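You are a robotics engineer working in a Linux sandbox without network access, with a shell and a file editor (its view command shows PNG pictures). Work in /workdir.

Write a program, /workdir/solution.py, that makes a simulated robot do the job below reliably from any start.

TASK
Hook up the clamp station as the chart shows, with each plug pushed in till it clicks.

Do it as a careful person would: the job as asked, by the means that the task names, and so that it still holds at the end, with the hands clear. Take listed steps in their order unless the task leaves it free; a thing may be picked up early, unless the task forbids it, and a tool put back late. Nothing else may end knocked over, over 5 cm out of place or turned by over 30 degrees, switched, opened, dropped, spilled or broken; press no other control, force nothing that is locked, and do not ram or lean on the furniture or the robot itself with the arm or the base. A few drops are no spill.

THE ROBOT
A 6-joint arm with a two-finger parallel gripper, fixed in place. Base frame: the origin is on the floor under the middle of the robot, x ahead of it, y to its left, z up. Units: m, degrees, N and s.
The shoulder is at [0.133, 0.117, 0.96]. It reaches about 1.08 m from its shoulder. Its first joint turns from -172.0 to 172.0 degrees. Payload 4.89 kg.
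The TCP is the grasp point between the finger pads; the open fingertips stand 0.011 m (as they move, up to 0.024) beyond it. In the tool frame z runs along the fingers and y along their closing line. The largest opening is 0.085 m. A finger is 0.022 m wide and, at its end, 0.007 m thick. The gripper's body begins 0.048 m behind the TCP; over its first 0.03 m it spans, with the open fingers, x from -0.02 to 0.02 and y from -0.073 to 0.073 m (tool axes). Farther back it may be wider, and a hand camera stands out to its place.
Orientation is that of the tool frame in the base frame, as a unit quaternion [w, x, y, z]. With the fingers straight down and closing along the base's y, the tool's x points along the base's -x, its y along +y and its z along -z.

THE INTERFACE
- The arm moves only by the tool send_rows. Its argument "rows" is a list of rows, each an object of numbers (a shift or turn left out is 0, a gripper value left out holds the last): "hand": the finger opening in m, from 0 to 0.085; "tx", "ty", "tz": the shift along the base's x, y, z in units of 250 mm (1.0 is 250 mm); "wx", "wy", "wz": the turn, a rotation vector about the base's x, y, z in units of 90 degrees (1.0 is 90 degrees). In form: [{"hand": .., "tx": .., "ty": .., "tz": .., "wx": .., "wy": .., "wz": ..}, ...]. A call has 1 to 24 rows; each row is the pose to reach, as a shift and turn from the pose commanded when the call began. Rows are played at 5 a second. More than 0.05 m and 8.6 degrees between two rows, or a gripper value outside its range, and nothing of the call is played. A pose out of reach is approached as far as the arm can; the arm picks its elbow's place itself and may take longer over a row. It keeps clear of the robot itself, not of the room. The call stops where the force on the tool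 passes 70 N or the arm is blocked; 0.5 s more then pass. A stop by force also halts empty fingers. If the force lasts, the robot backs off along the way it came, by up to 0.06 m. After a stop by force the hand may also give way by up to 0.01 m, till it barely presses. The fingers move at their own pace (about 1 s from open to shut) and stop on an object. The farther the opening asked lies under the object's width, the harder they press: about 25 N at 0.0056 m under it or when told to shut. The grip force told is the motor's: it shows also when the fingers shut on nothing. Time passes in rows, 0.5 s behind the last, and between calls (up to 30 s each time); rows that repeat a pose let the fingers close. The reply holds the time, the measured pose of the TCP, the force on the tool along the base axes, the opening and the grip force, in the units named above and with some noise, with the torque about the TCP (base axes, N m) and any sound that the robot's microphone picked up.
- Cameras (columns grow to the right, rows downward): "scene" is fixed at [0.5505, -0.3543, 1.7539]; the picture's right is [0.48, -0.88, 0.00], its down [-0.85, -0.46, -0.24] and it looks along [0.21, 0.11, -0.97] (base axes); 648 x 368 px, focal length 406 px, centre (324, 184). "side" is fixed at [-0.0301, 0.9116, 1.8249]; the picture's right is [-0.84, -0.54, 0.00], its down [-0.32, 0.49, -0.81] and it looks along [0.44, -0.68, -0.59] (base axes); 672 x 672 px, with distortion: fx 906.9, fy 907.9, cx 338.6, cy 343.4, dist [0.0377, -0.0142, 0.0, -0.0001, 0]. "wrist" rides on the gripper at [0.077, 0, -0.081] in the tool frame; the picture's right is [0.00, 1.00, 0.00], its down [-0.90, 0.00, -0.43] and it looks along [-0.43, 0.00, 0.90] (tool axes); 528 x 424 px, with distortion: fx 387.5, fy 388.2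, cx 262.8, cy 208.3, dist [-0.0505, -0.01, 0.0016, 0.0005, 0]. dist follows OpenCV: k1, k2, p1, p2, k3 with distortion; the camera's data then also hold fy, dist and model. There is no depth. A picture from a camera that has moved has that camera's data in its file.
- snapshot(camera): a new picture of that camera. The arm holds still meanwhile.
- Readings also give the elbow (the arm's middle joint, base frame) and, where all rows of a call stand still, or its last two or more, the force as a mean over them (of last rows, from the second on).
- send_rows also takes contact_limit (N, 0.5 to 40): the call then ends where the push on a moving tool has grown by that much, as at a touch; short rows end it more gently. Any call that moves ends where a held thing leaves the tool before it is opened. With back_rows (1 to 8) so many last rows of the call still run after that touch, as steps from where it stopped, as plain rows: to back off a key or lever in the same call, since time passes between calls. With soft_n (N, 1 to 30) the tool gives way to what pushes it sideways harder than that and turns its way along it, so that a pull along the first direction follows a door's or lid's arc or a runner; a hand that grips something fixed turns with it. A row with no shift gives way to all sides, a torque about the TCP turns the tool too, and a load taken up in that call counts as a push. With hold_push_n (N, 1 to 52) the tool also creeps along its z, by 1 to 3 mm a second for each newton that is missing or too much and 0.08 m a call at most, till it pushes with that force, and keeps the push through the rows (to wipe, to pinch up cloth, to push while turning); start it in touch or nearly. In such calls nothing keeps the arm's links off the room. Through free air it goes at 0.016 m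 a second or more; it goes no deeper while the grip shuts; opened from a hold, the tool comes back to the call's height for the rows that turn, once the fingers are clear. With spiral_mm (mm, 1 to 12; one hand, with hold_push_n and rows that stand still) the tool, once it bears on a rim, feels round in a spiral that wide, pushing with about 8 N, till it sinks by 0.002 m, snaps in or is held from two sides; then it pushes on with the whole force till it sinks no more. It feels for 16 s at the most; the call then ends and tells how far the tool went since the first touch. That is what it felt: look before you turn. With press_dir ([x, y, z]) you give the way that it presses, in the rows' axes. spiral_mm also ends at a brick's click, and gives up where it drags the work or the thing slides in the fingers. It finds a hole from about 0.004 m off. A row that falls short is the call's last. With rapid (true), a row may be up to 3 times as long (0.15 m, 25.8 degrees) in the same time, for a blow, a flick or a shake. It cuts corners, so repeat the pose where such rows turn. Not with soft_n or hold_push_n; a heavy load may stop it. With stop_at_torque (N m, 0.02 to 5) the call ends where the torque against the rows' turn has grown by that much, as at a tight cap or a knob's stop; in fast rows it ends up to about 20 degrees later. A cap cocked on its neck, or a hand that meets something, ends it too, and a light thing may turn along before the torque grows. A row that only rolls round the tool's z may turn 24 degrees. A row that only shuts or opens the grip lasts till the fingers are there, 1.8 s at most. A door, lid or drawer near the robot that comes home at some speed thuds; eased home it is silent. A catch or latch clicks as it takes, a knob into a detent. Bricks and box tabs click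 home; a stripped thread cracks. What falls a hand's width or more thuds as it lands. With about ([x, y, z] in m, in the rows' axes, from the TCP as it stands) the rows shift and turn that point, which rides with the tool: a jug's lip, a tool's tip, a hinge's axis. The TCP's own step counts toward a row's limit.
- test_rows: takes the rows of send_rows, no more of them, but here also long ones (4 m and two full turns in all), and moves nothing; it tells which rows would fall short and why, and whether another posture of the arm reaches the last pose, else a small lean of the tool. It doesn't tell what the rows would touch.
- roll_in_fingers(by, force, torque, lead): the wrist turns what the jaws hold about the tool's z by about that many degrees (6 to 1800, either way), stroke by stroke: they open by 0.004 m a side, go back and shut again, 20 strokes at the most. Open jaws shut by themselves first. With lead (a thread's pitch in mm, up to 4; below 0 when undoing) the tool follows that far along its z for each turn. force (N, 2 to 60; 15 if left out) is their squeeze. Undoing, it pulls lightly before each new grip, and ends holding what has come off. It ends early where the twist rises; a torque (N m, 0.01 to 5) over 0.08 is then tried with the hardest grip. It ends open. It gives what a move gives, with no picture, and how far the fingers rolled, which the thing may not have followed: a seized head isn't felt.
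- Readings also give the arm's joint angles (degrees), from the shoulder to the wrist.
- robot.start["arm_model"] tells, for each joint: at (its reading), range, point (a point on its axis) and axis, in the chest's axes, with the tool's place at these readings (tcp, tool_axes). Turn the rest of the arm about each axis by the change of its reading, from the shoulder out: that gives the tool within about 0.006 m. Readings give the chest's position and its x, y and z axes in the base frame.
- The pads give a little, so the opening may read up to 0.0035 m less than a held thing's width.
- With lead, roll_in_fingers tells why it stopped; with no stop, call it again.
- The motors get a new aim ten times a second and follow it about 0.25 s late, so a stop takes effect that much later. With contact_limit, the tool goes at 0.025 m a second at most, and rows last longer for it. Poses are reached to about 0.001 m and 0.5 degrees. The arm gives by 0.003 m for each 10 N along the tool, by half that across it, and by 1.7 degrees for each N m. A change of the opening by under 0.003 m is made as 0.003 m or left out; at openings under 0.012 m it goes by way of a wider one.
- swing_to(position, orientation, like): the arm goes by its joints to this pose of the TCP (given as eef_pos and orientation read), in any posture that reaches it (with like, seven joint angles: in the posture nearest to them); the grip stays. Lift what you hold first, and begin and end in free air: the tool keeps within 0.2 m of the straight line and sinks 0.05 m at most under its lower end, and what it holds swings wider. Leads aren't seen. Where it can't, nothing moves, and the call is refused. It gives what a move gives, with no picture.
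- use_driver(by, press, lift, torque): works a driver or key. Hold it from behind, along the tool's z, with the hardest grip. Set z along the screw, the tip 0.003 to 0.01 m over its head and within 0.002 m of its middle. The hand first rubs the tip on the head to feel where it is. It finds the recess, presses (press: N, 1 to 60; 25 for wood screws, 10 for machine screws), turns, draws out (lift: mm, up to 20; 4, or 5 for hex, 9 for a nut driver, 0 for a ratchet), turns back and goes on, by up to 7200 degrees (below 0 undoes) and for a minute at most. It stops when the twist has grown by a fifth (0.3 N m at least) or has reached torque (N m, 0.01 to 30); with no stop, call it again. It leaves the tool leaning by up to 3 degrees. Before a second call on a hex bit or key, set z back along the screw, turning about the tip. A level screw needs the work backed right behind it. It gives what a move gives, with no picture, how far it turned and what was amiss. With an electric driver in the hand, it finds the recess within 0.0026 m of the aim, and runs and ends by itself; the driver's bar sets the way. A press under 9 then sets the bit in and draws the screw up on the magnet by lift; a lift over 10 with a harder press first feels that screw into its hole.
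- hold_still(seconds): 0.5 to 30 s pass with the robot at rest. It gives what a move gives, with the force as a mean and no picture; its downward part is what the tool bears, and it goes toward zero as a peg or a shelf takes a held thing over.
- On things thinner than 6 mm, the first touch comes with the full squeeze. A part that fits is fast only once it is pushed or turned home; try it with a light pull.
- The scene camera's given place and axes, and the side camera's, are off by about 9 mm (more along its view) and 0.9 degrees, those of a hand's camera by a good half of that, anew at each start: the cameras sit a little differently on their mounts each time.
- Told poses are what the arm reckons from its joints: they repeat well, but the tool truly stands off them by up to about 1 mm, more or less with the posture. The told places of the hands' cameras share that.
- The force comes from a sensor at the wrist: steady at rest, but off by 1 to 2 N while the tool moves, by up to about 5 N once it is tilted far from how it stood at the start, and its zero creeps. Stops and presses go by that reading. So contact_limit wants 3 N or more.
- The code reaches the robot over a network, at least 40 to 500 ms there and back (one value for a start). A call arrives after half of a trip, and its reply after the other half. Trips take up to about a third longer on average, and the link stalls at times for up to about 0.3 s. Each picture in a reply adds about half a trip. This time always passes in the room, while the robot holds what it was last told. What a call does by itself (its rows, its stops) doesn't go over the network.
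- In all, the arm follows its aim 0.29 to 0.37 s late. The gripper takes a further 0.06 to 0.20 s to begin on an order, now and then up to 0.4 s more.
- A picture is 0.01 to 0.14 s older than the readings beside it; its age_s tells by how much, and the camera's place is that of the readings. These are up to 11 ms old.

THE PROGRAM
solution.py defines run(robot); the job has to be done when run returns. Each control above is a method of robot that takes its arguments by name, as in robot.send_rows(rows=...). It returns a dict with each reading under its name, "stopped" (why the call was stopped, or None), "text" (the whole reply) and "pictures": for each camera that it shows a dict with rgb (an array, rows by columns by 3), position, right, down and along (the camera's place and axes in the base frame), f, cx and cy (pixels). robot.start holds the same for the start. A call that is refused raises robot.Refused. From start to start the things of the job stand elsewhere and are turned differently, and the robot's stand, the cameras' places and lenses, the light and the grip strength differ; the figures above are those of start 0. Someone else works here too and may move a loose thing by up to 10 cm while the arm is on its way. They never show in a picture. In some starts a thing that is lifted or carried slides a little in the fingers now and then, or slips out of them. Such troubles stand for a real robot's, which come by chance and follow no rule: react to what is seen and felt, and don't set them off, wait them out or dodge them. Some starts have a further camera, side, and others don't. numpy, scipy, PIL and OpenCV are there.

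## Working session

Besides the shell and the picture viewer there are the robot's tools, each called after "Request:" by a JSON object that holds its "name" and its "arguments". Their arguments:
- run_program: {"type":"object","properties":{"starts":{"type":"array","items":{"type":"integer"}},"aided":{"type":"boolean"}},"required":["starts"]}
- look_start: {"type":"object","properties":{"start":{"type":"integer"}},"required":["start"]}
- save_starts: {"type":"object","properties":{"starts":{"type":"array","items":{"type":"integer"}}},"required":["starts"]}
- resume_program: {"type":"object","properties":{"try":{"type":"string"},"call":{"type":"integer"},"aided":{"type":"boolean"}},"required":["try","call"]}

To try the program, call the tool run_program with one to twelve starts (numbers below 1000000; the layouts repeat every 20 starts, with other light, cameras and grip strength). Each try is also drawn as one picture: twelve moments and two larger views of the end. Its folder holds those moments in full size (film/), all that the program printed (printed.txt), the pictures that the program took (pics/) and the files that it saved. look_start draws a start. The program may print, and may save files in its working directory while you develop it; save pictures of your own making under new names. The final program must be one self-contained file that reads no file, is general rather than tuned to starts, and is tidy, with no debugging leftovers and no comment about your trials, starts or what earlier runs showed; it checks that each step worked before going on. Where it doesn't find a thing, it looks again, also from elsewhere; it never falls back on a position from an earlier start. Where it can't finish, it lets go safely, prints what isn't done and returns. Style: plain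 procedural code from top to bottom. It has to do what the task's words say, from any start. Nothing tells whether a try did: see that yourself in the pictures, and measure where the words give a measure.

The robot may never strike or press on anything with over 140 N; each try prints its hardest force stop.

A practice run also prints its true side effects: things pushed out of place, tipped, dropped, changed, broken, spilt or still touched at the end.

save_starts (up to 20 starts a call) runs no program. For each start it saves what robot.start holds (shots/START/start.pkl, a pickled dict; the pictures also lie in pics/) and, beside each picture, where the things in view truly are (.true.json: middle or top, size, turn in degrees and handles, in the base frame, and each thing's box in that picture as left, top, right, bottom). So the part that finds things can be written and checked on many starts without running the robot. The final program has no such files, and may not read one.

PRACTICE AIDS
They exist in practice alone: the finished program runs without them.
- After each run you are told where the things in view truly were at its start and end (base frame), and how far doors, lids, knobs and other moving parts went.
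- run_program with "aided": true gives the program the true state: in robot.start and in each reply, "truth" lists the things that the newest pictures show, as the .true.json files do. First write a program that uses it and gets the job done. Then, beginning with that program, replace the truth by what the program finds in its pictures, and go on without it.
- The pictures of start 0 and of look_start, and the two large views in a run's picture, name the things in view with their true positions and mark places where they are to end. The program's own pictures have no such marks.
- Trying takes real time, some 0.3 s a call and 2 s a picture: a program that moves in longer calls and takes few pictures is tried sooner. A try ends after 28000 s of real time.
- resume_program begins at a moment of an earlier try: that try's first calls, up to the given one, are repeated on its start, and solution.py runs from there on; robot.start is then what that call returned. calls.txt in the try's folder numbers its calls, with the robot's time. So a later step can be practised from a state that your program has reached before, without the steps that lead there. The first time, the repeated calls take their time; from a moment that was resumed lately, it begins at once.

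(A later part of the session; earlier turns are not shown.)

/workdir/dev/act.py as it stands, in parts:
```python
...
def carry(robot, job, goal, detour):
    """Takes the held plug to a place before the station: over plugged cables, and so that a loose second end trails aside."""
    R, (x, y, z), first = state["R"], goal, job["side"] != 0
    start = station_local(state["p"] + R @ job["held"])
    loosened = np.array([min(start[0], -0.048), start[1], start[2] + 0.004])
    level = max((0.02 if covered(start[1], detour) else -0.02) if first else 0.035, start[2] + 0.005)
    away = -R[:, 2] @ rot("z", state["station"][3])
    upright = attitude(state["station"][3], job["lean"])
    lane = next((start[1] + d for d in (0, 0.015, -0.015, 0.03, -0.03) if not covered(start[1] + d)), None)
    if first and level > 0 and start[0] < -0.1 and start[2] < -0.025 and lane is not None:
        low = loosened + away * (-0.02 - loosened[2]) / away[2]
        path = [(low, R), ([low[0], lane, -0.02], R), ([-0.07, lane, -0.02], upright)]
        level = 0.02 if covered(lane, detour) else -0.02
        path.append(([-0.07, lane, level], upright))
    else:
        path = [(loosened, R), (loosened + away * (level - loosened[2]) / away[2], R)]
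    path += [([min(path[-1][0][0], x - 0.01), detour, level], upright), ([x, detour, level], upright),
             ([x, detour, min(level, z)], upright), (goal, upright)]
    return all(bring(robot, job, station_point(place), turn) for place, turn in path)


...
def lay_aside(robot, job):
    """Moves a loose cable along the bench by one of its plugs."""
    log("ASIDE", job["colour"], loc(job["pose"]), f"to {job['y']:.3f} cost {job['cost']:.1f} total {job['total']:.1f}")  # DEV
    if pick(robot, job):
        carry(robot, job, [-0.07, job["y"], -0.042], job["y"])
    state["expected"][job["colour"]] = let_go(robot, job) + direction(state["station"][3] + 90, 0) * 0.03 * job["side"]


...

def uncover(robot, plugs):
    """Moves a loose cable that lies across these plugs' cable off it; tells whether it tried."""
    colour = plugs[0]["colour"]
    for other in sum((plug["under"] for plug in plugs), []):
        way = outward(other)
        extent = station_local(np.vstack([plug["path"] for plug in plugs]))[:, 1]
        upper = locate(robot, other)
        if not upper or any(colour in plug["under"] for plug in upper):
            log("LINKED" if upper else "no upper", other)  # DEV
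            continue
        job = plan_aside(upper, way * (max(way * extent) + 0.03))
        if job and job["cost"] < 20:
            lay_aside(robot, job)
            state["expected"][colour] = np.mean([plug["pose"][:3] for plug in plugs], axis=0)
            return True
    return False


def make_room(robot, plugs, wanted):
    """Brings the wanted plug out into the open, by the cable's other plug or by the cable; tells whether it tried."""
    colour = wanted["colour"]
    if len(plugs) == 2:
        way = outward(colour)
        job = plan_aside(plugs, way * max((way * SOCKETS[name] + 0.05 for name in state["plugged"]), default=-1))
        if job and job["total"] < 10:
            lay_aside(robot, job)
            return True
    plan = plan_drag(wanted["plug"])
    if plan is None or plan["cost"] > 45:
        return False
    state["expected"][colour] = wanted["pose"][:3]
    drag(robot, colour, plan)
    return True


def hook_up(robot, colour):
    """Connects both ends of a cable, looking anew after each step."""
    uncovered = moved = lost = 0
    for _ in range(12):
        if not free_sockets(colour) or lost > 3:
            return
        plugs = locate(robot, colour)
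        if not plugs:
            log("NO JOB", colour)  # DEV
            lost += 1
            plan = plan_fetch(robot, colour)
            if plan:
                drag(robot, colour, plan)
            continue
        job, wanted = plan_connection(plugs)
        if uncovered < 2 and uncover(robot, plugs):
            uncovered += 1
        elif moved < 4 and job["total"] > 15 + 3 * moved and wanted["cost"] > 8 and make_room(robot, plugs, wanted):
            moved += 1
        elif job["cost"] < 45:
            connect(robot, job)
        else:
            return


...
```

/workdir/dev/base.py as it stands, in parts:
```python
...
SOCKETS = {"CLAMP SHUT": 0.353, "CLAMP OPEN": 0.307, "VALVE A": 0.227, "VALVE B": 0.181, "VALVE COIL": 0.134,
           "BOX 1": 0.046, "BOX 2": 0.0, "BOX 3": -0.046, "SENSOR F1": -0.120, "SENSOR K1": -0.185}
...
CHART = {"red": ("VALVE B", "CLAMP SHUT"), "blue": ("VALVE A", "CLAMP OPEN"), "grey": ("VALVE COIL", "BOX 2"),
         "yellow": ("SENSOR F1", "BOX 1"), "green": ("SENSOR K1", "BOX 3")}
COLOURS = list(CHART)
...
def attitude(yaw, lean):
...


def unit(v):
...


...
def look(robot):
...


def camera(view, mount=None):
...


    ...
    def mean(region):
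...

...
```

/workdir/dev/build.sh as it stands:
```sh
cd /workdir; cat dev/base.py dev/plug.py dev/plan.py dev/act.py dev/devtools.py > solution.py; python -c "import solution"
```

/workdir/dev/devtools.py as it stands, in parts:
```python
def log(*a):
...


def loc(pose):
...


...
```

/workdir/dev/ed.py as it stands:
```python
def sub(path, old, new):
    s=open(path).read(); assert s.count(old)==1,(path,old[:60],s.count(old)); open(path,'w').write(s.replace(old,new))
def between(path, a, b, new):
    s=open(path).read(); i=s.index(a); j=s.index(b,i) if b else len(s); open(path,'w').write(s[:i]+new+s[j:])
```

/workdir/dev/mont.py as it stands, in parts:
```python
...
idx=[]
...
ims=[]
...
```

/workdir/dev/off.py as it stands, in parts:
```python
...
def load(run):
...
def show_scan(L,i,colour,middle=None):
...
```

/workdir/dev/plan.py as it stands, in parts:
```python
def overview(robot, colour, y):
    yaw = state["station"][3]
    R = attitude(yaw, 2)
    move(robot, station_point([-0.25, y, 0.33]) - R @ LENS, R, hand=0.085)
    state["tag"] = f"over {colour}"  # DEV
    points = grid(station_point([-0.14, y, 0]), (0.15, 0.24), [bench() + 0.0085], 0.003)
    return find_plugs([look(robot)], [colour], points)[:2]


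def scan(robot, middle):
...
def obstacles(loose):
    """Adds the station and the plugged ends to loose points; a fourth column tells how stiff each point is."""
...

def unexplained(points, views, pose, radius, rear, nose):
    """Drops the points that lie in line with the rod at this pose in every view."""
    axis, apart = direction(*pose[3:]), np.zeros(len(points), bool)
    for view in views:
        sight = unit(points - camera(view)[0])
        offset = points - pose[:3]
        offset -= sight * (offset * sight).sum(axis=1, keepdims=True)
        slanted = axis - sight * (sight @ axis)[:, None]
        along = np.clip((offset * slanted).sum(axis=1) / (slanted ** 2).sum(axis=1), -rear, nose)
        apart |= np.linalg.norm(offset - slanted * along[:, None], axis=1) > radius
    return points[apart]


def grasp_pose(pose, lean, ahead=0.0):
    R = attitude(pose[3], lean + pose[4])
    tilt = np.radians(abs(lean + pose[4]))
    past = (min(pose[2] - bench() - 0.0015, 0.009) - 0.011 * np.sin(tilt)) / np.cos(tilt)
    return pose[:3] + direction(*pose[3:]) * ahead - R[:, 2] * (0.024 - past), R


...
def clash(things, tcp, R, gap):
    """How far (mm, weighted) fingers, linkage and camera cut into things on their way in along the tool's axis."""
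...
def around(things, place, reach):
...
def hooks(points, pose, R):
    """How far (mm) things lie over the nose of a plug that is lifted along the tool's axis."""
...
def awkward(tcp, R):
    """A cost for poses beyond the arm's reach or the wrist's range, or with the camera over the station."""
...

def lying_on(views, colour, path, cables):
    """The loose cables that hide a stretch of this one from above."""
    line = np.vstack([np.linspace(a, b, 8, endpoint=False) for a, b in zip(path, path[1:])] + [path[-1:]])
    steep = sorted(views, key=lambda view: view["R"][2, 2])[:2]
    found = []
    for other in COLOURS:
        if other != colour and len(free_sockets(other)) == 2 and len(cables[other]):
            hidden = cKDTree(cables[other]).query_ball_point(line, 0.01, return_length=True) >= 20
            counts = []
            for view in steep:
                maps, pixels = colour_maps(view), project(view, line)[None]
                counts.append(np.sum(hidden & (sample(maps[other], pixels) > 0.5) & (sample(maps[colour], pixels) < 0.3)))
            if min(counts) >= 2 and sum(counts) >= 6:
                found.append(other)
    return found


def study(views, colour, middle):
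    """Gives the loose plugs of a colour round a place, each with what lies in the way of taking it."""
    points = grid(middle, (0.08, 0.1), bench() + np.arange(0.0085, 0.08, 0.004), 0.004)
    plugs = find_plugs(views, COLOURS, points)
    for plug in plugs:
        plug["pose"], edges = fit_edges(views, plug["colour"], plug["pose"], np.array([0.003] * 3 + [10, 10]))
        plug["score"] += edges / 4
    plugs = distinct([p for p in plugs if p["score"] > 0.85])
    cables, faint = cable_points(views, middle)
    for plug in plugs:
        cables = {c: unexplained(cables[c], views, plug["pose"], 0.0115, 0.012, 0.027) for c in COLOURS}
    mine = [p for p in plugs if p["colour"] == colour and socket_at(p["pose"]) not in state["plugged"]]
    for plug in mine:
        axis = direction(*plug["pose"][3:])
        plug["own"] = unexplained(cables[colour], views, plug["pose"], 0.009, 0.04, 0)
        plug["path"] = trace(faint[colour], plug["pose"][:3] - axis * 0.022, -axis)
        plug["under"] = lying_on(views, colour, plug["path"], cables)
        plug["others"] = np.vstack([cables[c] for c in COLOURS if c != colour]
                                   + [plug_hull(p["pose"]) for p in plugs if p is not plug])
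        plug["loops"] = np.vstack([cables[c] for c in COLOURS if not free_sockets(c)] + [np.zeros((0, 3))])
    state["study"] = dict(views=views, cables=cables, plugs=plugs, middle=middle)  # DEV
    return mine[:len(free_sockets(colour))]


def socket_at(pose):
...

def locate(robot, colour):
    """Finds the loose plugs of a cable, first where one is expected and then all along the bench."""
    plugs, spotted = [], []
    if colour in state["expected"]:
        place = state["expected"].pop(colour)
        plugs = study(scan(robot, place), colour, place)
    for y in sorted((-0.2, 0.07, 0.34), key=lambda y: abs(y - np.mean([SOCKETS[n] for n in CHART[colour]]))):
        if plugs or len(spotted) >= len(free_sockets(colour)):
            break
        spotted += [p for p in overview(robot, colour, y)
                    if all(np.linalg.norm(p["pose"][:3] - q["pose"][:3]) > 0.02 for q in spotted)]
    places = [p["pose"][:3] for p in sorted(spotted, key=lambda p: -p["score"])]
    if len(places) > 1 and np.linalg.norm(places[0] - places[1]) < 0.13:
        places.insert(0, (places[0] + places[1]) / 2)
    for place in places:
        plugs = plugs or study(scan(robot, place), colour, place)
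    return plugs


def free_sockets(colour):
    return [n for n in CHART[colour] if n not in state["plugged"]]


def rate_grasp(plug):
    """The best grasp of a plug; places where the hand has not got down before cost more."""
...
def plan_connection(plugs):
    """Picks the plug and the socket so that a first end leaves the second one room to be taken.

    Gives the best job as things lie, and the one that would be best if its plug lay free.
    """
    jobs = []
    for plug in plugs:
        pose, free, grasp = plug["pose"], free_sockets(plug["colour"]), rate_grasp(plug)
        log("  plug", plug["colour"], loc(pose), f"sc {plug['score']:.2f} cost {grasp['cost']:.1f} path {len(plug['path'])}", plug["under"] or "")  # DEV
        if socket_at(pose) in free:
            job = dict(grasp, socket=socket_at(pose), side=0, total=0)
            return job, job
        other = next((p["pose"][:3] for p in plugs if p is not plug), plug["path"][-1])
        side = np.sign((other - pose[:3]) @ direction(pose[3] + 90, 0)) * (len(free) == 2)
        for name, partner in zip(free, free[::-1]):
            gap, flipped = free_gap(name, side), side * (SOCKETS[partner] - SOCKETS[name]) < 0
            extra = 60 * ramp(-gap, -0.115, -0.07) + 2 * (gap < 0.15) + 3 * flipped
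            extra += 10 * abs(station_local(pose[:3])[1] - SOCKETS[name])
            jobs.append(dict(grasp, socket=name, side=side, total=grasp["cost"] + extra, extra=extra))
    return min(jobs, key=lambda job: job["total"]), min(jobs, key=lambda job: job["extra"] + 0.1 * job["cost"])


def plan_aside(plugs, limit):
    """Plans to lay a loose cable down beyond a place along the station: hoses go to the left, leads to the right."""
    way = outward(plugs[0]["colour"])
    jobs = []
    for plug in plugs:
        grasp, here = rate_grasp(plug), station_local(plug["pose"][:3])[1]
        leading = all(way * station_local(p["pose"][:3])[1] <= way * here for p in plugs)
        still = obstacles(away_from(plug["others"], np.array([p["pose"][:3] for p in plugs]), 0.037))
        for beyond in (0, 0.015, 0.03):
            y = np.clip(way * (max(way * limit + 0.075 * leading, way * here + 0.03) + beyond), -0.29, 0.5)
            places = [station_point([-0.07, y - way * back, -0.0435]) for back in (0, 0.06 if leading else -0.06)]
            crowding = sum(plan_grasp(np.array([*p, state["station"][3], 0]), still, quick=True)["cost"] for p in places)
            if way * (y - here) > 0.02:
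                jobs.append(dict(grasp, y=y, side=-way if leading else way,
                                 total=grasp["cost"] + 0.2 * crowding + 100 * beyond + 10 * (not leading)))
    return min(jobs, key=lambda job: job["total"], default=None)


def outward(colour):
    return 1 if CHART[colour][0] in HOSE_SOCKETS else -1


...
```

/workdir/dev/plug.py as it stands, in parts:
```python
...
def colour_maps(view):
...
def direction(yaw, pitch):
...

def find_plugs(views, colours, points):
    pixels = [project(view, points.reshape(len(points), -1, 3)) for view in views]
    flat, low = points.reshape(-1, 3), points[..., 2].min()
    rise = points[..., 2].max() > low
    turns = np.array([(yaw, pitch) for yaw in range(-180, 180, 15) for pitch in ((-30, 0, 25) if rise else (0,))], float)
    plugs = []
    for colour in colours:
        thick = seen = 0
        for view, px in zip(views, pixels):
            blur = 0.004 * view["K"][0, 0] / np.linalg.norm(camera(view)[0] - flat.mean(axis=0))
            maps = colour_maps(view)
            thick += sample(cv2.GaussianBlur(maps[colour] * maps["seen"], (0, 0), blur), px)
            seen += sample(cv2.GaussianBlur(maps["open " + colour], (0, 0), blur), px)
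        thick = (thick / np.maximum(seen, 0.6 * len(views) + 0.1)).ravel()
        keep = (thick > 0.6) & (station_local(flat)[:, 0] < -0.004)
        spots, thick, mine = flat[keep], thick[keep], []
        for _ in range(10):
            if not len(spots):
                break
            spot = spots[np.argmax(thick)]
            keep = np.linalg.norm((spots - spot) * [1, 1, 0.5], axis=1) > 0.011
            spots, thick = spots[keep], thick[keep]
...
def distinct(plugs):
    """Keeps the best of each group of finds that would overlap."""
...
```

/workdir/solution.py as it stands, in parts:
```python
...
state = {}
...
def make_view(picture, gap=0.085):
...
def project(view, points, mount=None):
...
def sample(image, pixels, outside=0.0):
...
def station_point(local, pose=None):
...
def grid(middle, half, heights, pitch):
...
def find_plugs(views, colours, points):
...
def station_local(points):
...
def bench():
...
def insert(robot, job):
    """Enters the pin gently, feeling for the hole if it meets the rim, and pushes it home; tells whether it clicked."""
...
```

View /workdir/v/a.png

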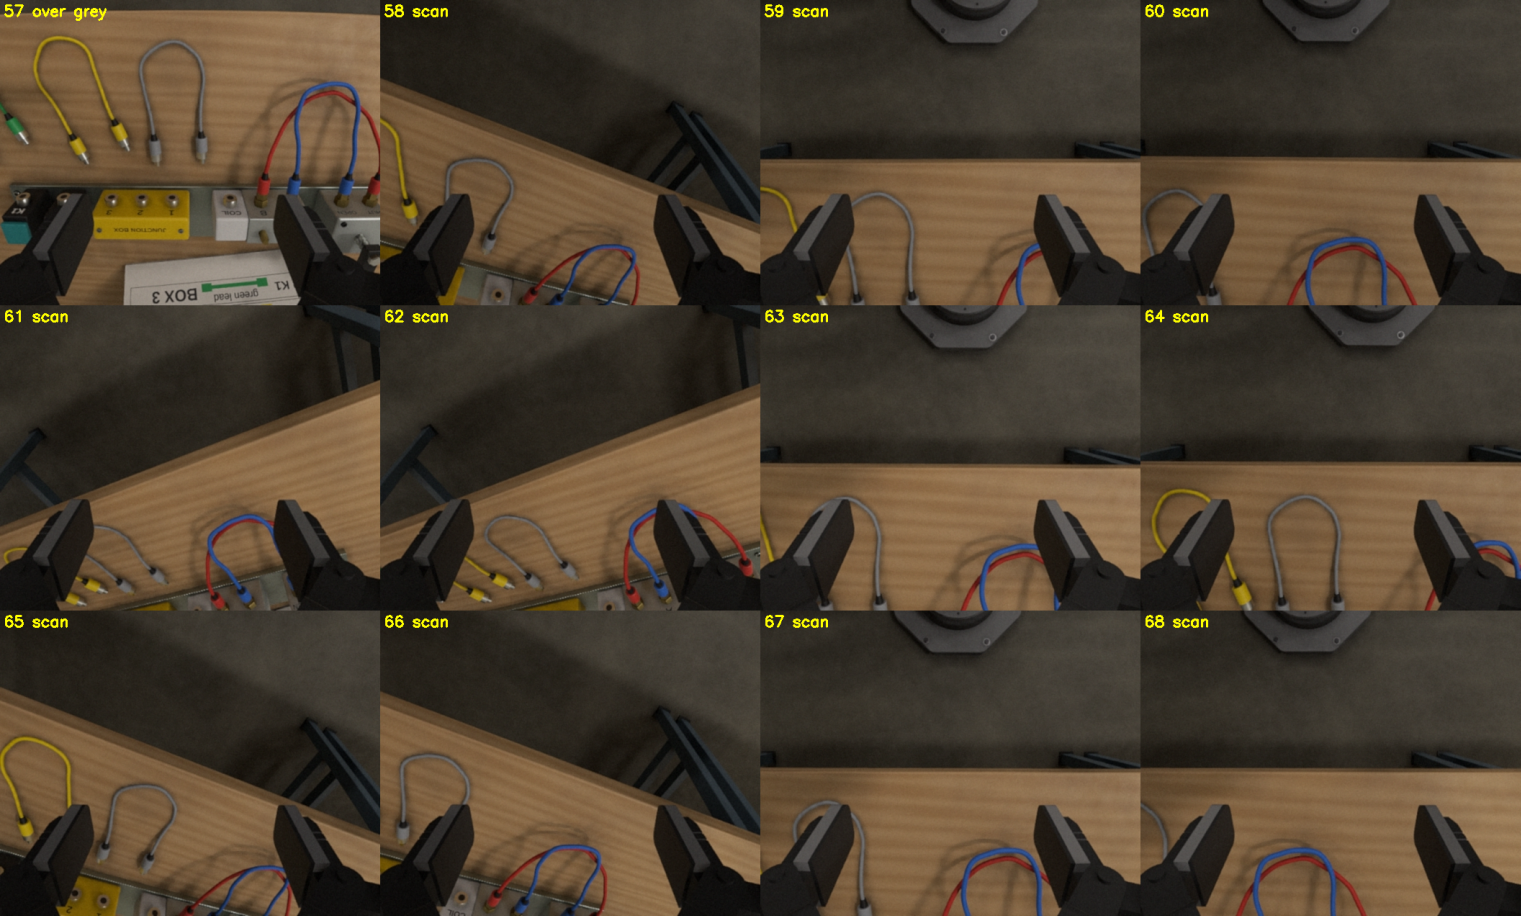

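```bash
cd /workdir; cat > dev/t8.py <<'EOF'
import sys,pickle,glob,re,numpy as np
sys.path.insert(0,'/workdir')
from solution import *
np.set_printoptions(suppress=True,precision=2,linewidth=200)
for run in sorted(glob.glob('/workdir/runs/01[234]_*')):
    D=pickle.load(open(run+'/snaps.pkl','rb')); L=D['log']; state.update(mount=D['mount'],station=D['station'])
    def V(r): state.update(p=r['p'],R=r['R']); return make_view(r['pictures']['wrist'],r['gap'])
    out=[];done=set()
    for i,r in enumerate(L):
        if not (r['tag'] or '').startswith('over') or r['tag'] in done: continue
        done.add(r['tag'])
        v=[V(r) for r in L[i-2:i+1]][-1]; colour=r['tag'].split()[1]
        y=station_local(v['C'])[1]
        if colour=='grey':
            xs=np.arange(-0.3,-0.2,0.001); pr=sample(v['rgb'],project(v,station_point(np.stack(np.broadcast_arrays(xs[None],y+np.arange(-.15,.15,.01)[:,None],-0.052),-1))))[...,0]
            edge=xs[np.argmax(np.diff(np.median(pr,0)))]
        points = grid(station_point([-0.125, y, 0]), (0.12, 0.24), [bench() + 0.0085], 0.003)
        out.append(colour[:3]+' '+','.join('%.0f'%(100*p['score']) for p in find_plugs([v],[colour],points)))
    print(run[14:].ljust(12),'edge %.3f'%edge,' | '.join(out))
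EOF
python dev/t8.py; python dev/tops.py 4,6
```

```text
012_start10  edge -0.258 red 100,100 | blu 100,100 | gre 98,98,76 | yel 100,99 | gre 100,100
012_start11  edge -0.265 red 100,99 | blu 100,100 | gre 98,98,74 | yel 100,100 | gre 100,100
012_start12  edge -0.259 red 100,100 | blu 100,100 | gre 97,97,74 | yel 100,100 | gre 100,100
012_start19  edge -0.261 red 100,100,74 | blu 100,100 | gre 98,96 | yel 100,100 | gre 100,98
012_start4   edge -0.259 red 100,100 | blu 100,96 | gre 99,98,73 | yel 100,100 | gre 100,100
012_start6   edge -0.260 red 100,74 | blu 100,98 | gre 98,97,73 | yel 98,97,73 | gre 100,100,75
012_start8   edge -0.256 red 100,100,78 | blu 100,99,77 | gre 98,97 | yel 100,84 | gre 100,100
012_start9   edge -0.255 red 100,100 | blu 100,100 | gre 98,98 | yel 100,100 | gre 100,100
013_start20  edge -0.257 red 100,100 | blu 100,99 | gre 99,98,73 | yel 100,100 | gre 100,100
013_start21  edge -0.263 red 100,100,76 | blu 100,85,72 | gre 98,98 | yel 100,100 | gre 100,100
013_start22  edge -0.255 red 100,100 | blu 100,100 | gre 97,97,74 | yel 100,100 | gre 100,100
013_start23  edge -0.261 red 100,99,78 | blu 100,100 | gre 98,97 | yel 100,100 | gre 100,100
013_start25  edge -0.254 red 100,100 | blu 100,100 | gre 98,97,75 | yel 100,100 | gre 100,100
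013_start27  edge -0.255 red 100,100 | blu 100,95 | gre 99,98,77 | yel 100,100 | gre 100,100
013_start33  edge -0.249 red 100,100 | blu 99,99,73 | gre 98,97,73 | yel 100,99,79 | gre 100,100
013_start34  edge -0.263 red 100,100 | blu 100,97 | gre 98,98,75 | yel 100,100 | gre 100,100
013_start35  edge -0.253 red 100,100 | blu 100,99 | gre 97,97,74 | yel 100,89 | gre 100,100
013_start36  edge -0.255 red 100,100,73 | blu 100,95 | gre 98,98,74 | yel 100,100 | gre 100,100
013_start37  edge -0.252 red 100,100,73 | blu 100,100 | gre 98,98,73 | yel 100,100 | gre 100,100
013_start38  edge -0.253 red 100,100,73 | blu 100,99 | gre 99,98,74 | yel 100,99 | gre 100,100
014_start24  edge -0.256 red 100,100 | blu 100,96 | gre 98,98 | yel 100,100 | gre 100,100
014_start26  edge -0.256 red 100,75 | blu 100,97 | gre 97,96,73 | yel 100,97,74 | gre 100,100,76
014_start28  edge -0.253 red 100,100,82 | blu 99,99,76 | gre 98,98,74 | yel 100,76 | gre 100,100
014_start29  edge -0.258 red 100,100 | blu 100,100 | gre 98,98,74 | yel 100,100 | gre 100,100
014_start30  edge -0.259 red 100,100 | blu 100,100 | gre 98,97,74 | yel 100,100 | gre 100,100
014_start31  edge -0.268 red 100,100 | blu 100,99 | gre 98,98,74 | yel 99 | gre 100,100
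014_start32  edge -0.259 red 100,100 | blu 100,100 | gre 97,97,73 | yel 100,100 | gre 100,100
014_start37  edge -0.252 red 100,100 | blu 100,100 | gre 98,98,74 | yel 100,100 | gre 100,100
014_start39  edge -0.254 red 100,100 | blu 100,100 | gre 98,96 | yel 100,100 | gre 100,95
014_start41  edge -0.269 red 100,100,73 | blu 100,87,73 | gre 97,97,74 | yel 100,100 | gre 100,100
014_start44  edge -0.263 red 100,100 | blu 100,96 | gre 98,98 | yel 99,99 | gre 100,100
014_start46  edge -0.259 red 100,75 | blu 100,98 | gre 97,95,73 | yel 100,97,74 | gre 100,100,76
```

View /workdir/v/a.png

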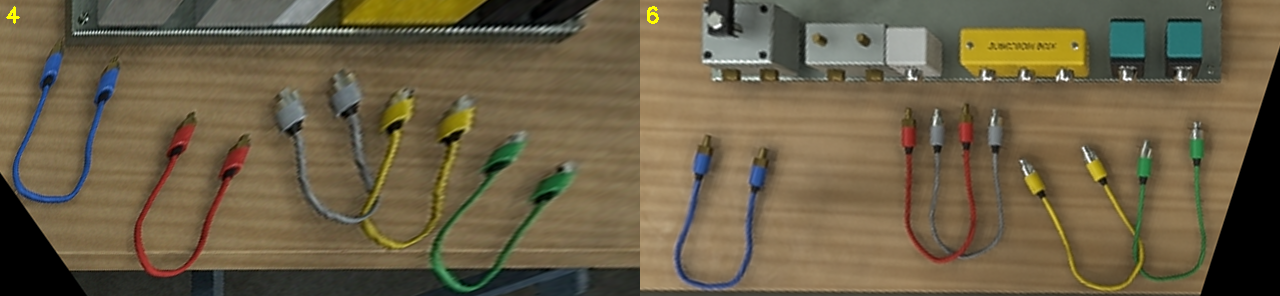

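```bash
cd /workdir; ls runs/014_start26 | head; grep -n -i "70 N\|force" runs/014_start26/calls.txt | head -5; head -c 600 runs/014_start26/calls.txt; grep -n "passed\|70" runs/014_start26/log.txt | grep stopped | grep -v "changed by" | cut -c1-250; sed -n '/^\[161|.*<-/,/^\[175|/p' runs/014_start26/log.txt | cut -c1-220
```

```text
calls.txt
film
film.png
log.txt
pics
printed.txt
snaps.pkl
solution.py
1 3.2 s send_rows
2 3.4 s snapshot
3 6.1 s send_rows
4 6.3 s snapshot
5 8.0 s send_rows
6 8.2 s snapshot
7 10.4 s send_rows
8 10.5 s snapshot
9 13.5 s send_rows
10 13.7 s snapshot
11 15.9 s send_rows
12 16.1 s snapshot
13 18.3 s send_rows
14 18.4 s snapshot
15 20.8 s send_rows
16 21.0 s snapshot
17 24.0 s send_rows
18 24.2 s snapshot
19 26.6 s send_rows
20 26.8 s snapshot
21 29.0 s send_rows
22 29.2 s snapshot
23 31.2 s send_rows
24 31.3 s snapshot
25 33.5 s send_rows
26 33.6 s snapshot
27 35.4 s send_rows
28 35.5 s snapshot
29 37.6 s send_rows
30 37.8 s snapshot
31 40.6 s send_rows
32 43.7 s 57:[70|211]   SPIRAL short 0.3 F[-0.6, -1.3, -1.7] gap 0.0164 heard=snap the too=[0.0089, 0.0005, 0.0005] stopped=stopped in row 10: it sank and bears again, or is held from 
224:[301|905]   grip F[-0.2, 0.1, 0.7] gap 0.0035 stopped=stopped in row 1: the force on the tool passed its limit at  inhand None
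[161|493] BOX 3 <- green [-83, -31, 33, -3, -12] {'cost': 34.574, 'total': 34.724, 'lean': 10.0, 'ahead': 0.004, 'gap': 0.028, 'side': -0.0}
[162|496]   hover sc 0.97 e 0.86 d [-0.2  0.2 -0.   0.4  0.7] err None
[162|498]   down [ 0.3  0.3 -0.2] F[-0.2, 0.0, -0.1] gap 0.0277
[163|500]   grip F[0.1, 1.0, -0.4] gap 0.0164 inhand None
[164|506]   slide 1.5 tilt -2.0 match 0.84 inhand None
[164|508]   push7 short 6.3 off [0.3 1.4] F[-2.5, -0.3, -1.3] gap 0.016
[164|509]   push26 short -1.9 off [-5.4  1.5] F[-23.6, -12.4, 0.0] gap 0.0
[165|510]   done inhand None []
[169|521]   plug green [-54, -30, 33, 14, -10] sc 1.20 cost 28.2 path 20 
[169|521] BOX 3 <- green [-54, -30, 33, 14, -10] {'cost': 28.168, 'total': 28.326, 'lean': 30.0, 'ahead': -0.004, 'gap': 0.028, 'side': -0.0}
[170|524]   hover sc 0.98 e 0.87 d [-0.1  0.1 -0.   0.3  0.1] err None
[170|526]   down [-0.3 -0.6  0.8] F[-0.5, -0.5, 0.2] gap 0.0281
[171|528]   grip F[-0.2, -0.6, -0.3] gap 0.0 inhand None
[175|539]   plug green [-55, -28, 31, 14, -12] sc 1.16 cost 34.5 path 20 
```

```bash
cd /workdir; python dev/mont.py 014_start26 74,87,107,121,134,158,161,163 4 0.72
```

```text
(no output)
```

View /workdir/v/a.png

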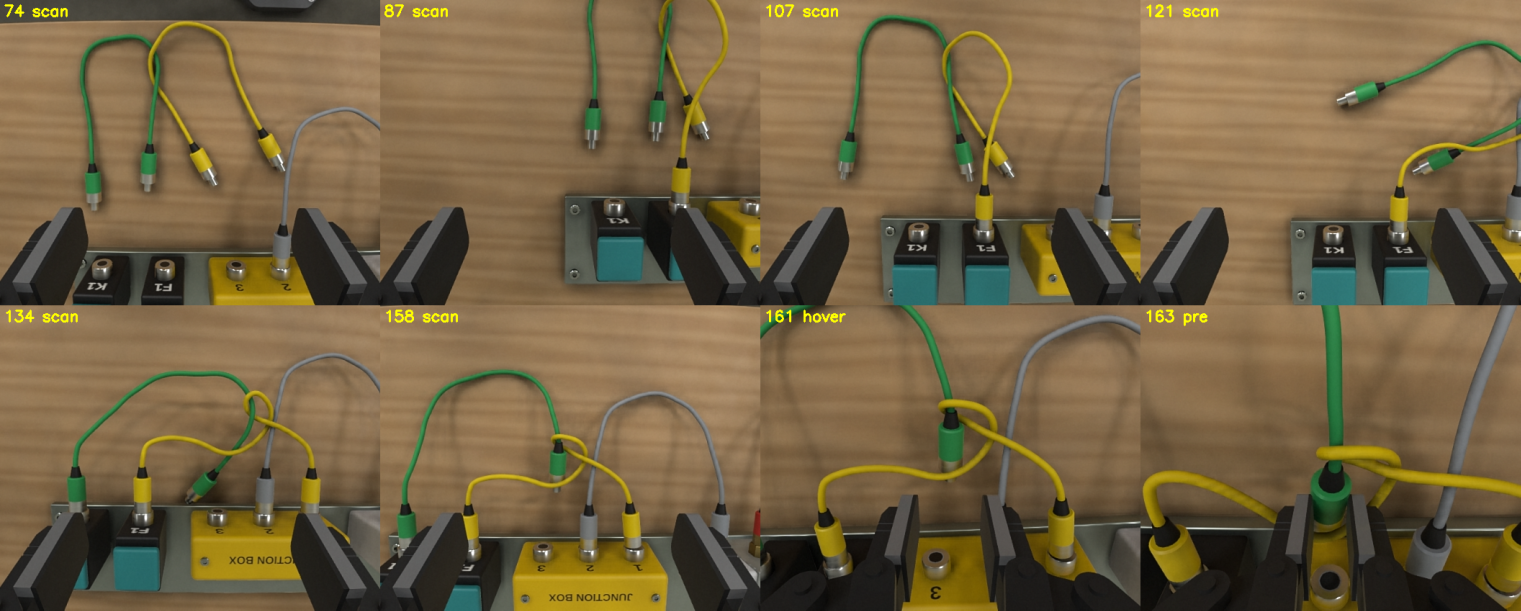

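```bash
cd /workdir; sed -n '/^\[76|/,/^\[82|/p' runs/014_start26/log.txt | cut -c1-200; grep -B6 "F1 <- yellow" runs/014_start46/log.txt | cut -c1-200; cat dev/t1.py dev/off.py
```

```text
[76|225]   plug yellow [-102, -82, 9, 29, 0] sc 1.25 cost 11.9 path 20 ['green']
[76|225]   plug yellow [-118, -6, 9, 30, 0] sc 1.23 cost 9.3 path 20 
[81|235] LINKED green
[81|235] SENSOR F1 <- yellow [-118, -6, 9, 30, 0] {'cost': 9.341, 'total': 13.484, 'lean': 30.0, 'ahead': 0.0, 'gap': 0.028, 'side': -1.0}
[82|238]   hover sc 1.00 e 1.00 d [-0.2 -0.   0.1 -0.   0.4] err None
[72|223]   grip F[-0.2, 0.7, 0.2] gap 0.0163 inhand None
[72|225]   push26 short -0.4 off [-0.   0.3] F[-3.6, -0.9, 1.8] gap 0.0163 heard=snap stopped=stopped in row 14: the force on the tool changed by as much 
[73|226]   done inhand None []
[78|239]   plug yellow [-101, -82, 8, 30, 0] sc 1.24 cost 22.1 path 20 ['green']
[78|239]   plug yellow [-118, -6, 8, 31, -1] sc 1.22 cost 9.3 path 20 
[83|249] LINKED green
[83|249] SENSOR F1 <- yellow [-118, -6, 8, 31, -1] {'cost': 9.255, 'total': 13.4, 'lean': 22.0, 'ahead': 0.0, 'gap': 0.028, 'side': -1.0}
from off import *
ims=[]
for a in sys.argv[1:]:
    run,i,c=a.split(':'); ims.append(show_scan(load(run),int(i),c))
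cv2.imwrite('/workdir/v/a.png',cv2.resize(np.vstack(ims),None,fx=.75,fy=.75,interpolation=cv2.INTER_AREA))
import sys,pickle,cv2,numpy as np
sys.path.insert(0,'/workdir')
import solution as S
from solution import *
def load(run):
    D=pickle.load(open(f'/workdir/runs/{run}/snaps.pkl','rb'))
    state.clear(); state.update(mount=D['mount'],station=D['station'],plugged=[],expected={},missed=[])
    return D['log']
def view(L,i):
    make_view(L[max(0,i-1)]['pictures']['wrist'])
    return make_view(L[i]['pictures']['wrist'],L[i]['gap'])
BGR=dict(red=(0,0,255),blue=(255,80,0),grey=(140,140,140),yellow=(0,220,255),green=(0,180,0))
def draw_map(cables,plugs,middle):
    im=np.full((424,528,3),255,np.uint8)
    m=station_local(middle)
    def px(p):
        l=station_local(p); return np.stack([264+(l[...,1]-m[1])*1700, 230+(l[...,0]-m[0])*1400],-1).astype(int), np.stack([264+(l[...,1]-m[1])*1700, 420-(l[...,2]+0.052)*1400],-1).astype(int)
    for c,P in cables.items():
        for q in px(P):
            for u,v in q: cv2.circle(im,(int(u),int(v)),1,BGR[c],-1)
    for p in plugs:
        if 'path' in p:
            for q in px(p['path']): cv2.polylines(im,[q.astype(np.int32)],False,(255,0,255),1)
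        a=direction(*p['pose'][3:]); q=px(np.array([p['pose'][:3]-a*.02,p['pose'][:3]+a*.035]))
        for r in q: cv2.arrowedLine(im,tuple(map(int,r[0])),tuple(map(int,r[1])),(0,0,0),1)
    return im
def show_scan(L,i,colour,middle=None):
    V=[view(L,k) for k in range(i,i+(4 if L[i]['extra']['middle'] is L[min(i+3,len(L)-1)]['extra']['middle'] and L[min(i+3,len(L)-1)]['tag']=='scan' else 3))]
    ex=L[i].get('extra')
    if ex: middle=ex['middle']; state['plugged']=ex['plugged']
    P=study(V,colour,middle)
    state['text']=[]
    if P:
        job,w=plan_connection(P); print(i,*state['text'],job['socket'],round(job['total'],1),'lean',job['lean'])
        d=plan_drag(w['plug']) if job['total']>15 else None
        if d: print('   drag',loc(d['place']),'->',loc(d['goal']),'turn',round(d['turn']),'cost',round(d['cost'],1))
    else: print(i,'none')
    st=state['study']
    return np.hstack([np.clip(v['rgb'][:,:,::-1],0,255).astype(np.uint8) for v in V]+[draw_map(st['cables'],st['plugs'],middle)])
```

```bash
cd /workdir/dev; sed -i 's/state.update(mount=D\[.mount.\],station=D\[.station.\],plugged/state.update(p=None,R=None,offset=0,mount=D["mount"],station=D["station"],plugged/' off.py; cat > t9.py <<'EOF'
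from off import *
np.set_printoptions(suppress=True,precision=1,linewidth=200)
run,i,c=sys.argv[1].split(':'); L=load(run); i=int(i)
im=show_scan(L,i,c); cv2.imwrite('/workdir/v/a.png',cv2.resize(im,None,fx=.7,fy=.7,interpolation=cv2.INTER_AREA))
for p in state['study']['plugs']:
    if 'own' not in p: print(p['colour'],loc(p['pose']),round(p['score'],2)); continue
    g=rate_grasp(p); tcp,R=grasp_pose(p['pose'],g['lean'],g['ahead'])
    print(loc(p['pose']),{k:round(g[k],3) for k in ('cost','lean','ahead','gap')},'awk',awkward(tcp,R))
    for name,P in [('own',p['own']),('others',p['others'])]:
        T=obstacles(P); T=T[T[:,3]<3]
        cl=np.array([clash(t[None].repeat(4,0),tcp,R,g['gap']) for t in around(T,p['pose'],0.08)]); A=around(T,p['pose'],0.08)
        print(' ',name,round(clash(T,tcp,R,g['gap']),1),'hooks',round(hooks(T[:,:3],p['pose'],R),1),[loc(a[:3]) for a in A[np.argsort(-cl)[:3]]])
EOF
python t9.py 014_start46:74:yellow
```

```text
74 [0|0]   plug yellow [-101, -82, 8, 30, 0] sc 1.24 cost 22.1 path 20 ['green'] [0|0]   plug yellow [-118, -6, 8, 31, -1] sc 1.22 cost 9.3 path 20  SENSOR F1 13.4 lean 22
[-101, -82, 8, 30, 0] {'cost': np.float64(22.118), 'lean': 10, 'ahead': 0.004, 'gap': 0.034} awk 0
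  own 19.4 hooks 0.6 [[-104, -83, 30], [-104, -85, 28], [-106, -83, 32]]
  others 0.0 hooks 0.0 [[-162, -134, 6], [-162, -134, 8], [-162, -134, 10]]
[-118, -6, 8, 31, -1] {'cost': np.float64(9.255), 'lean': 22, 'ahead': 0, 'gap': 0.028} awk 0
  own 0.0 hooks 0.0 [[-188, -44, 2], [-188, -44, 4], [-188, -42, 2]]
  others 2.5 hooks 6.4 [[-128, 12, 36], [-128, 14, 34], [-134, 14, 36]]
green [-98, -141, 10, -5, -5] 1.16
```

View /workdir/v/a.png

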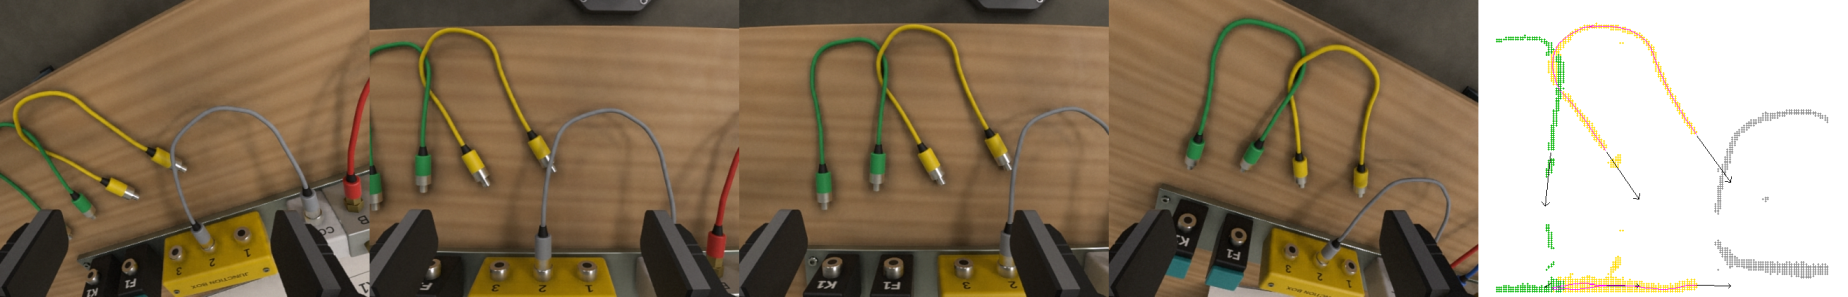

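```bash
cd /workdir; PYTHONPATH=dev python - <<'EOF'
from ed import *
between('dev/plan.py','def unexplained(','def grasp_pose(','''def unexplained(points, views, colour, pose, radius, rear, nose):
    """Keeps the points that some view shows in their colour and not in line with the rod at this pose."""
    axis, apart = direction(*pose[3:]), np.zeros(len(points), bool)
    for view in views if len(points) else []:
        sight = unit(points - camera(view)[0])
        offset = points - pose[:3]
        offset -= sight * (offset * sight).sum(axis=1, keepdims=True)
        slanted = axis - sight * (sight @ axis)[:, None]
        along = np.clip((offset * slanted).sum(axis=1) / (slanted ** 2).sum(axis=1), -rear, nose)
        maps = colour_maps(view)
        shown = sample(maps[colour] * maps["open " + colour], project(view, points)[:, None])[:, 0] > 0.25
        apart |= shown & (np.linalg.norm(offset - slanted * along[:, None], axis=1) > radius)
    return points[apart]


''')
sub('dev/plan.py','unexplained(cables[c], views, plug["pose"]','unexplained(cables[c], views, c, plug["pose"]')
sub('dev/plan.py','unexplained(cables[colour], views, plug["pose"]','unexplained(cables[colour], views, colour, plug["pose"]')
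between('dev/plan.py','def lying_on(','def study(','''def lying_on(views, colour, path, cables):
    """The loose cables that hide a stretch of this one from above, each with the place where it does."""
    line = np.vstack([np.linspace(a, b, 8, endpoint=False) for a, b in zip(path, path[1:])] + [path[-1:]])
    steep = sorted(views, key=lambda view: view["R"][2, 2])[:2]
    found = {}
    for other in COLOURS:
        if other != colour and len(free_sockets(other)) == 2 and len(cables[other]):
            near = cKDTree(cables[other]).query_ball_point(line, 0.01, return_length=True) >= 20
            hidden = []
            for view in steep:
                maps, pixels = colour_maps(view), project(view, line)[None]
                hidden.append(near & (sample(maps[other], pixels)[0] > 0.5) & (sample(maps[colour], pixels)[0] < 0.3))
            if np.sum(hidden, axis=1).min() >= 2 and np.sum(hidden) >= 6:
                found[other] = np.median(line[np.any(hidden, axis=0)], axis=0)
    return found


''')
sub('dev/plan.py','''plug["under"] or "")  # DEV''','''list(plug["under"]) or "")  # DEV''')
sub('dev/plan.py','''grid(station_point([-0.14, y, 0]), (0.15, 0.24), [bench() + 0.0085], 0.003)
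    return find_plugs([look(robot)], [colour], points)[:2]''','''grid(station_point([-0.125, y, 0]), (0.12, 0.24), [bench() + 0.0085], 0.003)
    return find_plugs([look(robot)], [colour], points, 30)[:2]''')
sub('dev/plan.py','plugs = find_plugs(views, COLOURS, points)','plugs = find_plugs(views, COLOURS, points, 10)')
sub('dev/plug.py','def find_plugs(views, colours, points):','def find_plugs(views, colours, points, tries):')
sub('dev/plug.py','for _ in range(10):','for _ in range(tries):')
between('dev/plan.py','def locate(','def free_sockets(','''def locate(robot, colour):
    """Finds the loose plugs of a cable: where one is expected, else all along the bench, else before its sockets."""
    plugs, spotted, free = [], [], free_sockets(colour)
    if colour in state["expected"]:
        place = state["expected"].pop(colour)
        plugs = study(scan(robot, place), colour, place)
    for y in sorted((-0.2, 0.07, 0.34), key=lambda y: abs(y - np.mean([SOCKETS[n] for n in CHART[colour]]))):
        if plugs or sum(p["score"] > 0.83 for p in spotted) >= len(free):
            break
        spotted = distinct(spotted + overview(robot, colour, y))
    places = [p["pose"][:3] for p in spotted]
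    if len(spotted) > 1 and np.linalg.norm(places[0] - places[1]) < 0.13:
        places.insert(0, (places[0] + places[1]) / 2)
    for place in places + [station_point([-0.08, SOCKETS[name], 0]) for name in free]:
        plugs = plugs or study(scan(robot, place), colour, place)
    return plugs


''')
sub('dev/plan.py','''                jobs.append(dict(grasp, y=y, side=-way if leading else way,''','''                jobs.append(dict(grasp, goal=[-0.07, y, -0.042], yaw=state["station"][3], side=-way if leading else way,''')
sub('dev/plan.py','''def outward(colour):''','''def plan_unhook(first, second):
    """For two cables that lie over each other in turn: plans to lift the leg that starts on top over the other one."""
    def steps(plug, place):
        return np.argmin(np.linalg.norm(plug["path"] - place, axis=1))

    legs = []
    for plugs, other in ((first, second[0]["colour"]), (second, first[0]["colour"])):
        crossings = [(plug, plug["under"][other]) for plug in plugs if other in plug["under"]]
        legs.append(min(crossings, key=lambda crossing: steps(*crossing)))
    (lower, _), (upper, _) = sorted(legs, key=lambda leg: steps(legs[0][0], leg[1]))
    across = direction(lower["pose"][3] + 90, 0)
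    way = np.sign((lower["pose"][:3] - upper["pose"][:3]) @ across)
    x, y, _ = station_local(lower["pose"][:3] + across * way * 0.036)
    return dict(rate_grasp(upper), goal=[min(x, -0.05), y, -0.042], yaw=lower["pose"][3], side=-way)


def outward(colour):''')
sub('dev/plan.py','''job = dict(grasp, socket=socket_at(pose), side=0, total=0)''','''job = dict(grasp, socket=socket_at(pose), side=0, total=0)''')
sub('dev/act.py','''    upright = attitude(state["station"][3], job["lean"])
    lane =''','''    upright = attitude(job.get("yaw", state["station"][3]), job["lean"])
    lane =''')
sub('dev/act.py','''f"to {job['y']:.3f} cost {job['cost']:.1f} total {job['total']:.1f}")''','''f"to {np.round(job['goal'][:2], 3)} cost {job['cost']:.1f} total {job.get('total', 0):.1f}")''')
sub('dev/act.py','''carry(robot, job, [-0.07, job["y"], -0.042], job["y"])''','''carry(robot, job, job["goal"], job["goal"][1])''')
between('dev/act.py','def uncover(','def make_room(','''def uncover(robot, plugs):
    """Moves a loose cable that lies across these plugs' cable off it, or unhooks the two; tells whether it tried."""
    colour = plugs[0]["colour"]
    for other in dict.fromkeys(name for plug in plugs for name in plug["under"]):
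        upper = locate(robot, other)
        if any(colour in plug["under"] for plug in upper):
            log("LINKED", other)  # DEV
            job = plan_unhook(plugs, upper)
        else:
            way = outward(other)
            extent = station_local(np.vstack([plug["path"] for plug in plugs]))[:, 1]
            job = plan_aside(upper, way, max(way * extent) + 0.03)
        if job and job["cost"] < 20:
            lay_aside(robot, job)
            state["expected"][colour] = np.mean([plug["pose"][:3] for plug in plugs], axis=0)
            return True
    return False


''')
sub('dev/act.py','''plan_aside(plugs, way * max((way * SOCKETS[name] + 0.05 for name in state["plugged"]), default=-1))''','''plan_aside(plugs, way, max((way * SOCKETS[name] + 0.05 for name in state["plugged"]), default=-1))''')
sub('dev/plan.py','''def plan_aside(plugs, limit):
    """Plans to lay a loose cable down beyond a place along the station: hoses go to the left, leads to the right."""
    way = outward(plugs[0]["colour"])
''','''def plan_aside(plugs, way, limit):
    """Plans to lay a loose cable down beyond a limit that is measured along the station, the given way."""
''')
sub('dev/plan.py','max(way * limit + 0.075 * leading,','max(limit + 0.075 * leading,')
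sub('dev/act.py','if uncovered < 2 and','if uncovered < 3 and')
EOF
sh dev/build.sh; cd dev; sed -i 's/^    return make_view(L\[i\]/    state.update(p=L[i]["p"],R=L[i]["R"]); return make_view(L[i]/' off.py; python t9.py 014_start46:74:yellow; cat > t10.py <<'EOF'
from off import *
for run,i,c,j,d in (('014_start46',74,'yellow',79,'green'),('014_start26',72,'yellow',77,'green'),('014_start24',45,'grey',50,'yellow'),('014_start44',45,'grey',50,'yellow')):
    L=load(run); P=[]
    for k,col in ((i,c),(j,d)):
        state['plugged']=L[k]['extra']['plugged']; P.append(study([view(L,n) for n in range(k,k+4)],col,L[k]['extra']['middle']))
    job=plan_unhook(*P); print(run,[(loc(p['pose']),{k:loc(v) for k,v in p['under'].items()}) for q in P for p in q],'\n ->',job['colour'],loc(job['pose']),np.round(job['goal'],3),round(job['yaw']),round(job['cost'],1))
EOF
python t10.py
```

```text
74 [0|0]   plug yellow [-101, -82, 8, 30, 0] sc 1.24 cost 0.0 path 20 ['green'] [0|0]   plug yellow [-118, -6, 8, 31, -1] sc 1.22 cost 9.3 path 20  SENSOR F1 2.4 lean 15
[-101, -82, 8, 30, 0] {'cost': np.float64(0.0), 'lean': 15, 'ahead': 0, 'gap': 0.034} awk 0
  own 0.0 hooks 0.0 [[-170, -122, 2], [-170, -122, 4], [-170, -122, 6]]
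  others 0.0 hooks 0.0 [[-162, -134, 6], [-162, -134, 8], [-162, -134, 10]]
[-118, -6, 8, 31, -1] {'cost': np.float64(9.255), 'lean': 22, 'ahead': 0, 'gap': 0.028} awk 0
  own 0.0 hooks 0.0 [[-188, -44, 2], [-188, -44, 4], [-188, -42, 2]]
  others 2.5 hooks 6.4 [[-128, 12, 36], [-128, 14, 34], [-134, 14, 36]]
green [-98, -141, 10, -5, -5] 1.16
014_start46 [([-101, -82, 8, 30, 0], {'green': [-185, -132, 5]}), ([-118, -6, 8, 31, -1], {}), ([-75, -205, 8, 0, -1], {}), ([-98, -141, 9, -5, -4], {'yellow': [-220, -135, 5]})] 
 -> green [-98, -141, 9, -5, -4] [-0.119 -0.051 -0.042] 30 0.0
014_start26 [([-102, -82, 9, 29, 0], {'green': [-185, -132, 5]}), ([-118, -6, 9, 30, 0], {}), ([-75, -205, 8, 0, -1], {}), ([-98, -141, 9, -5, -3], {'yellow': [-220, -135, 4]})] 
 -> green [-98, -141, 9, -5, -3] [-0.119 -0.051 -0.042] 29 0.0
014_start24 [([-94, 124, 8, 19, 0], {}), ([-72, 55, 8, 21, 1], {'yellow': [-177, 12, 5]}), ([-107, -82, 8, -9, -1], {}), ([-96, -6, 9, -11, -4], {'grey': [-208, 20, 5]})] 
 -> yellow [-96, -6, 9, -11, -4] [-0.085  0.089 -0.042] 21 0.0
014_start44 [([-93, 124, 9, 19, 0], {}), ([-72, 55, 9, 20, 0], {'yellow': [-176, 12, 5]}), ([-96, -6, 10, -11, -4], {'grey': [-208, 19, 5]}), ([-107, -82, 9, -9, -1], {})] 
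 -> yellow [-96, -6, 10, -11, -4] [-0.085  0.089 -0.042] 20 0.0
```

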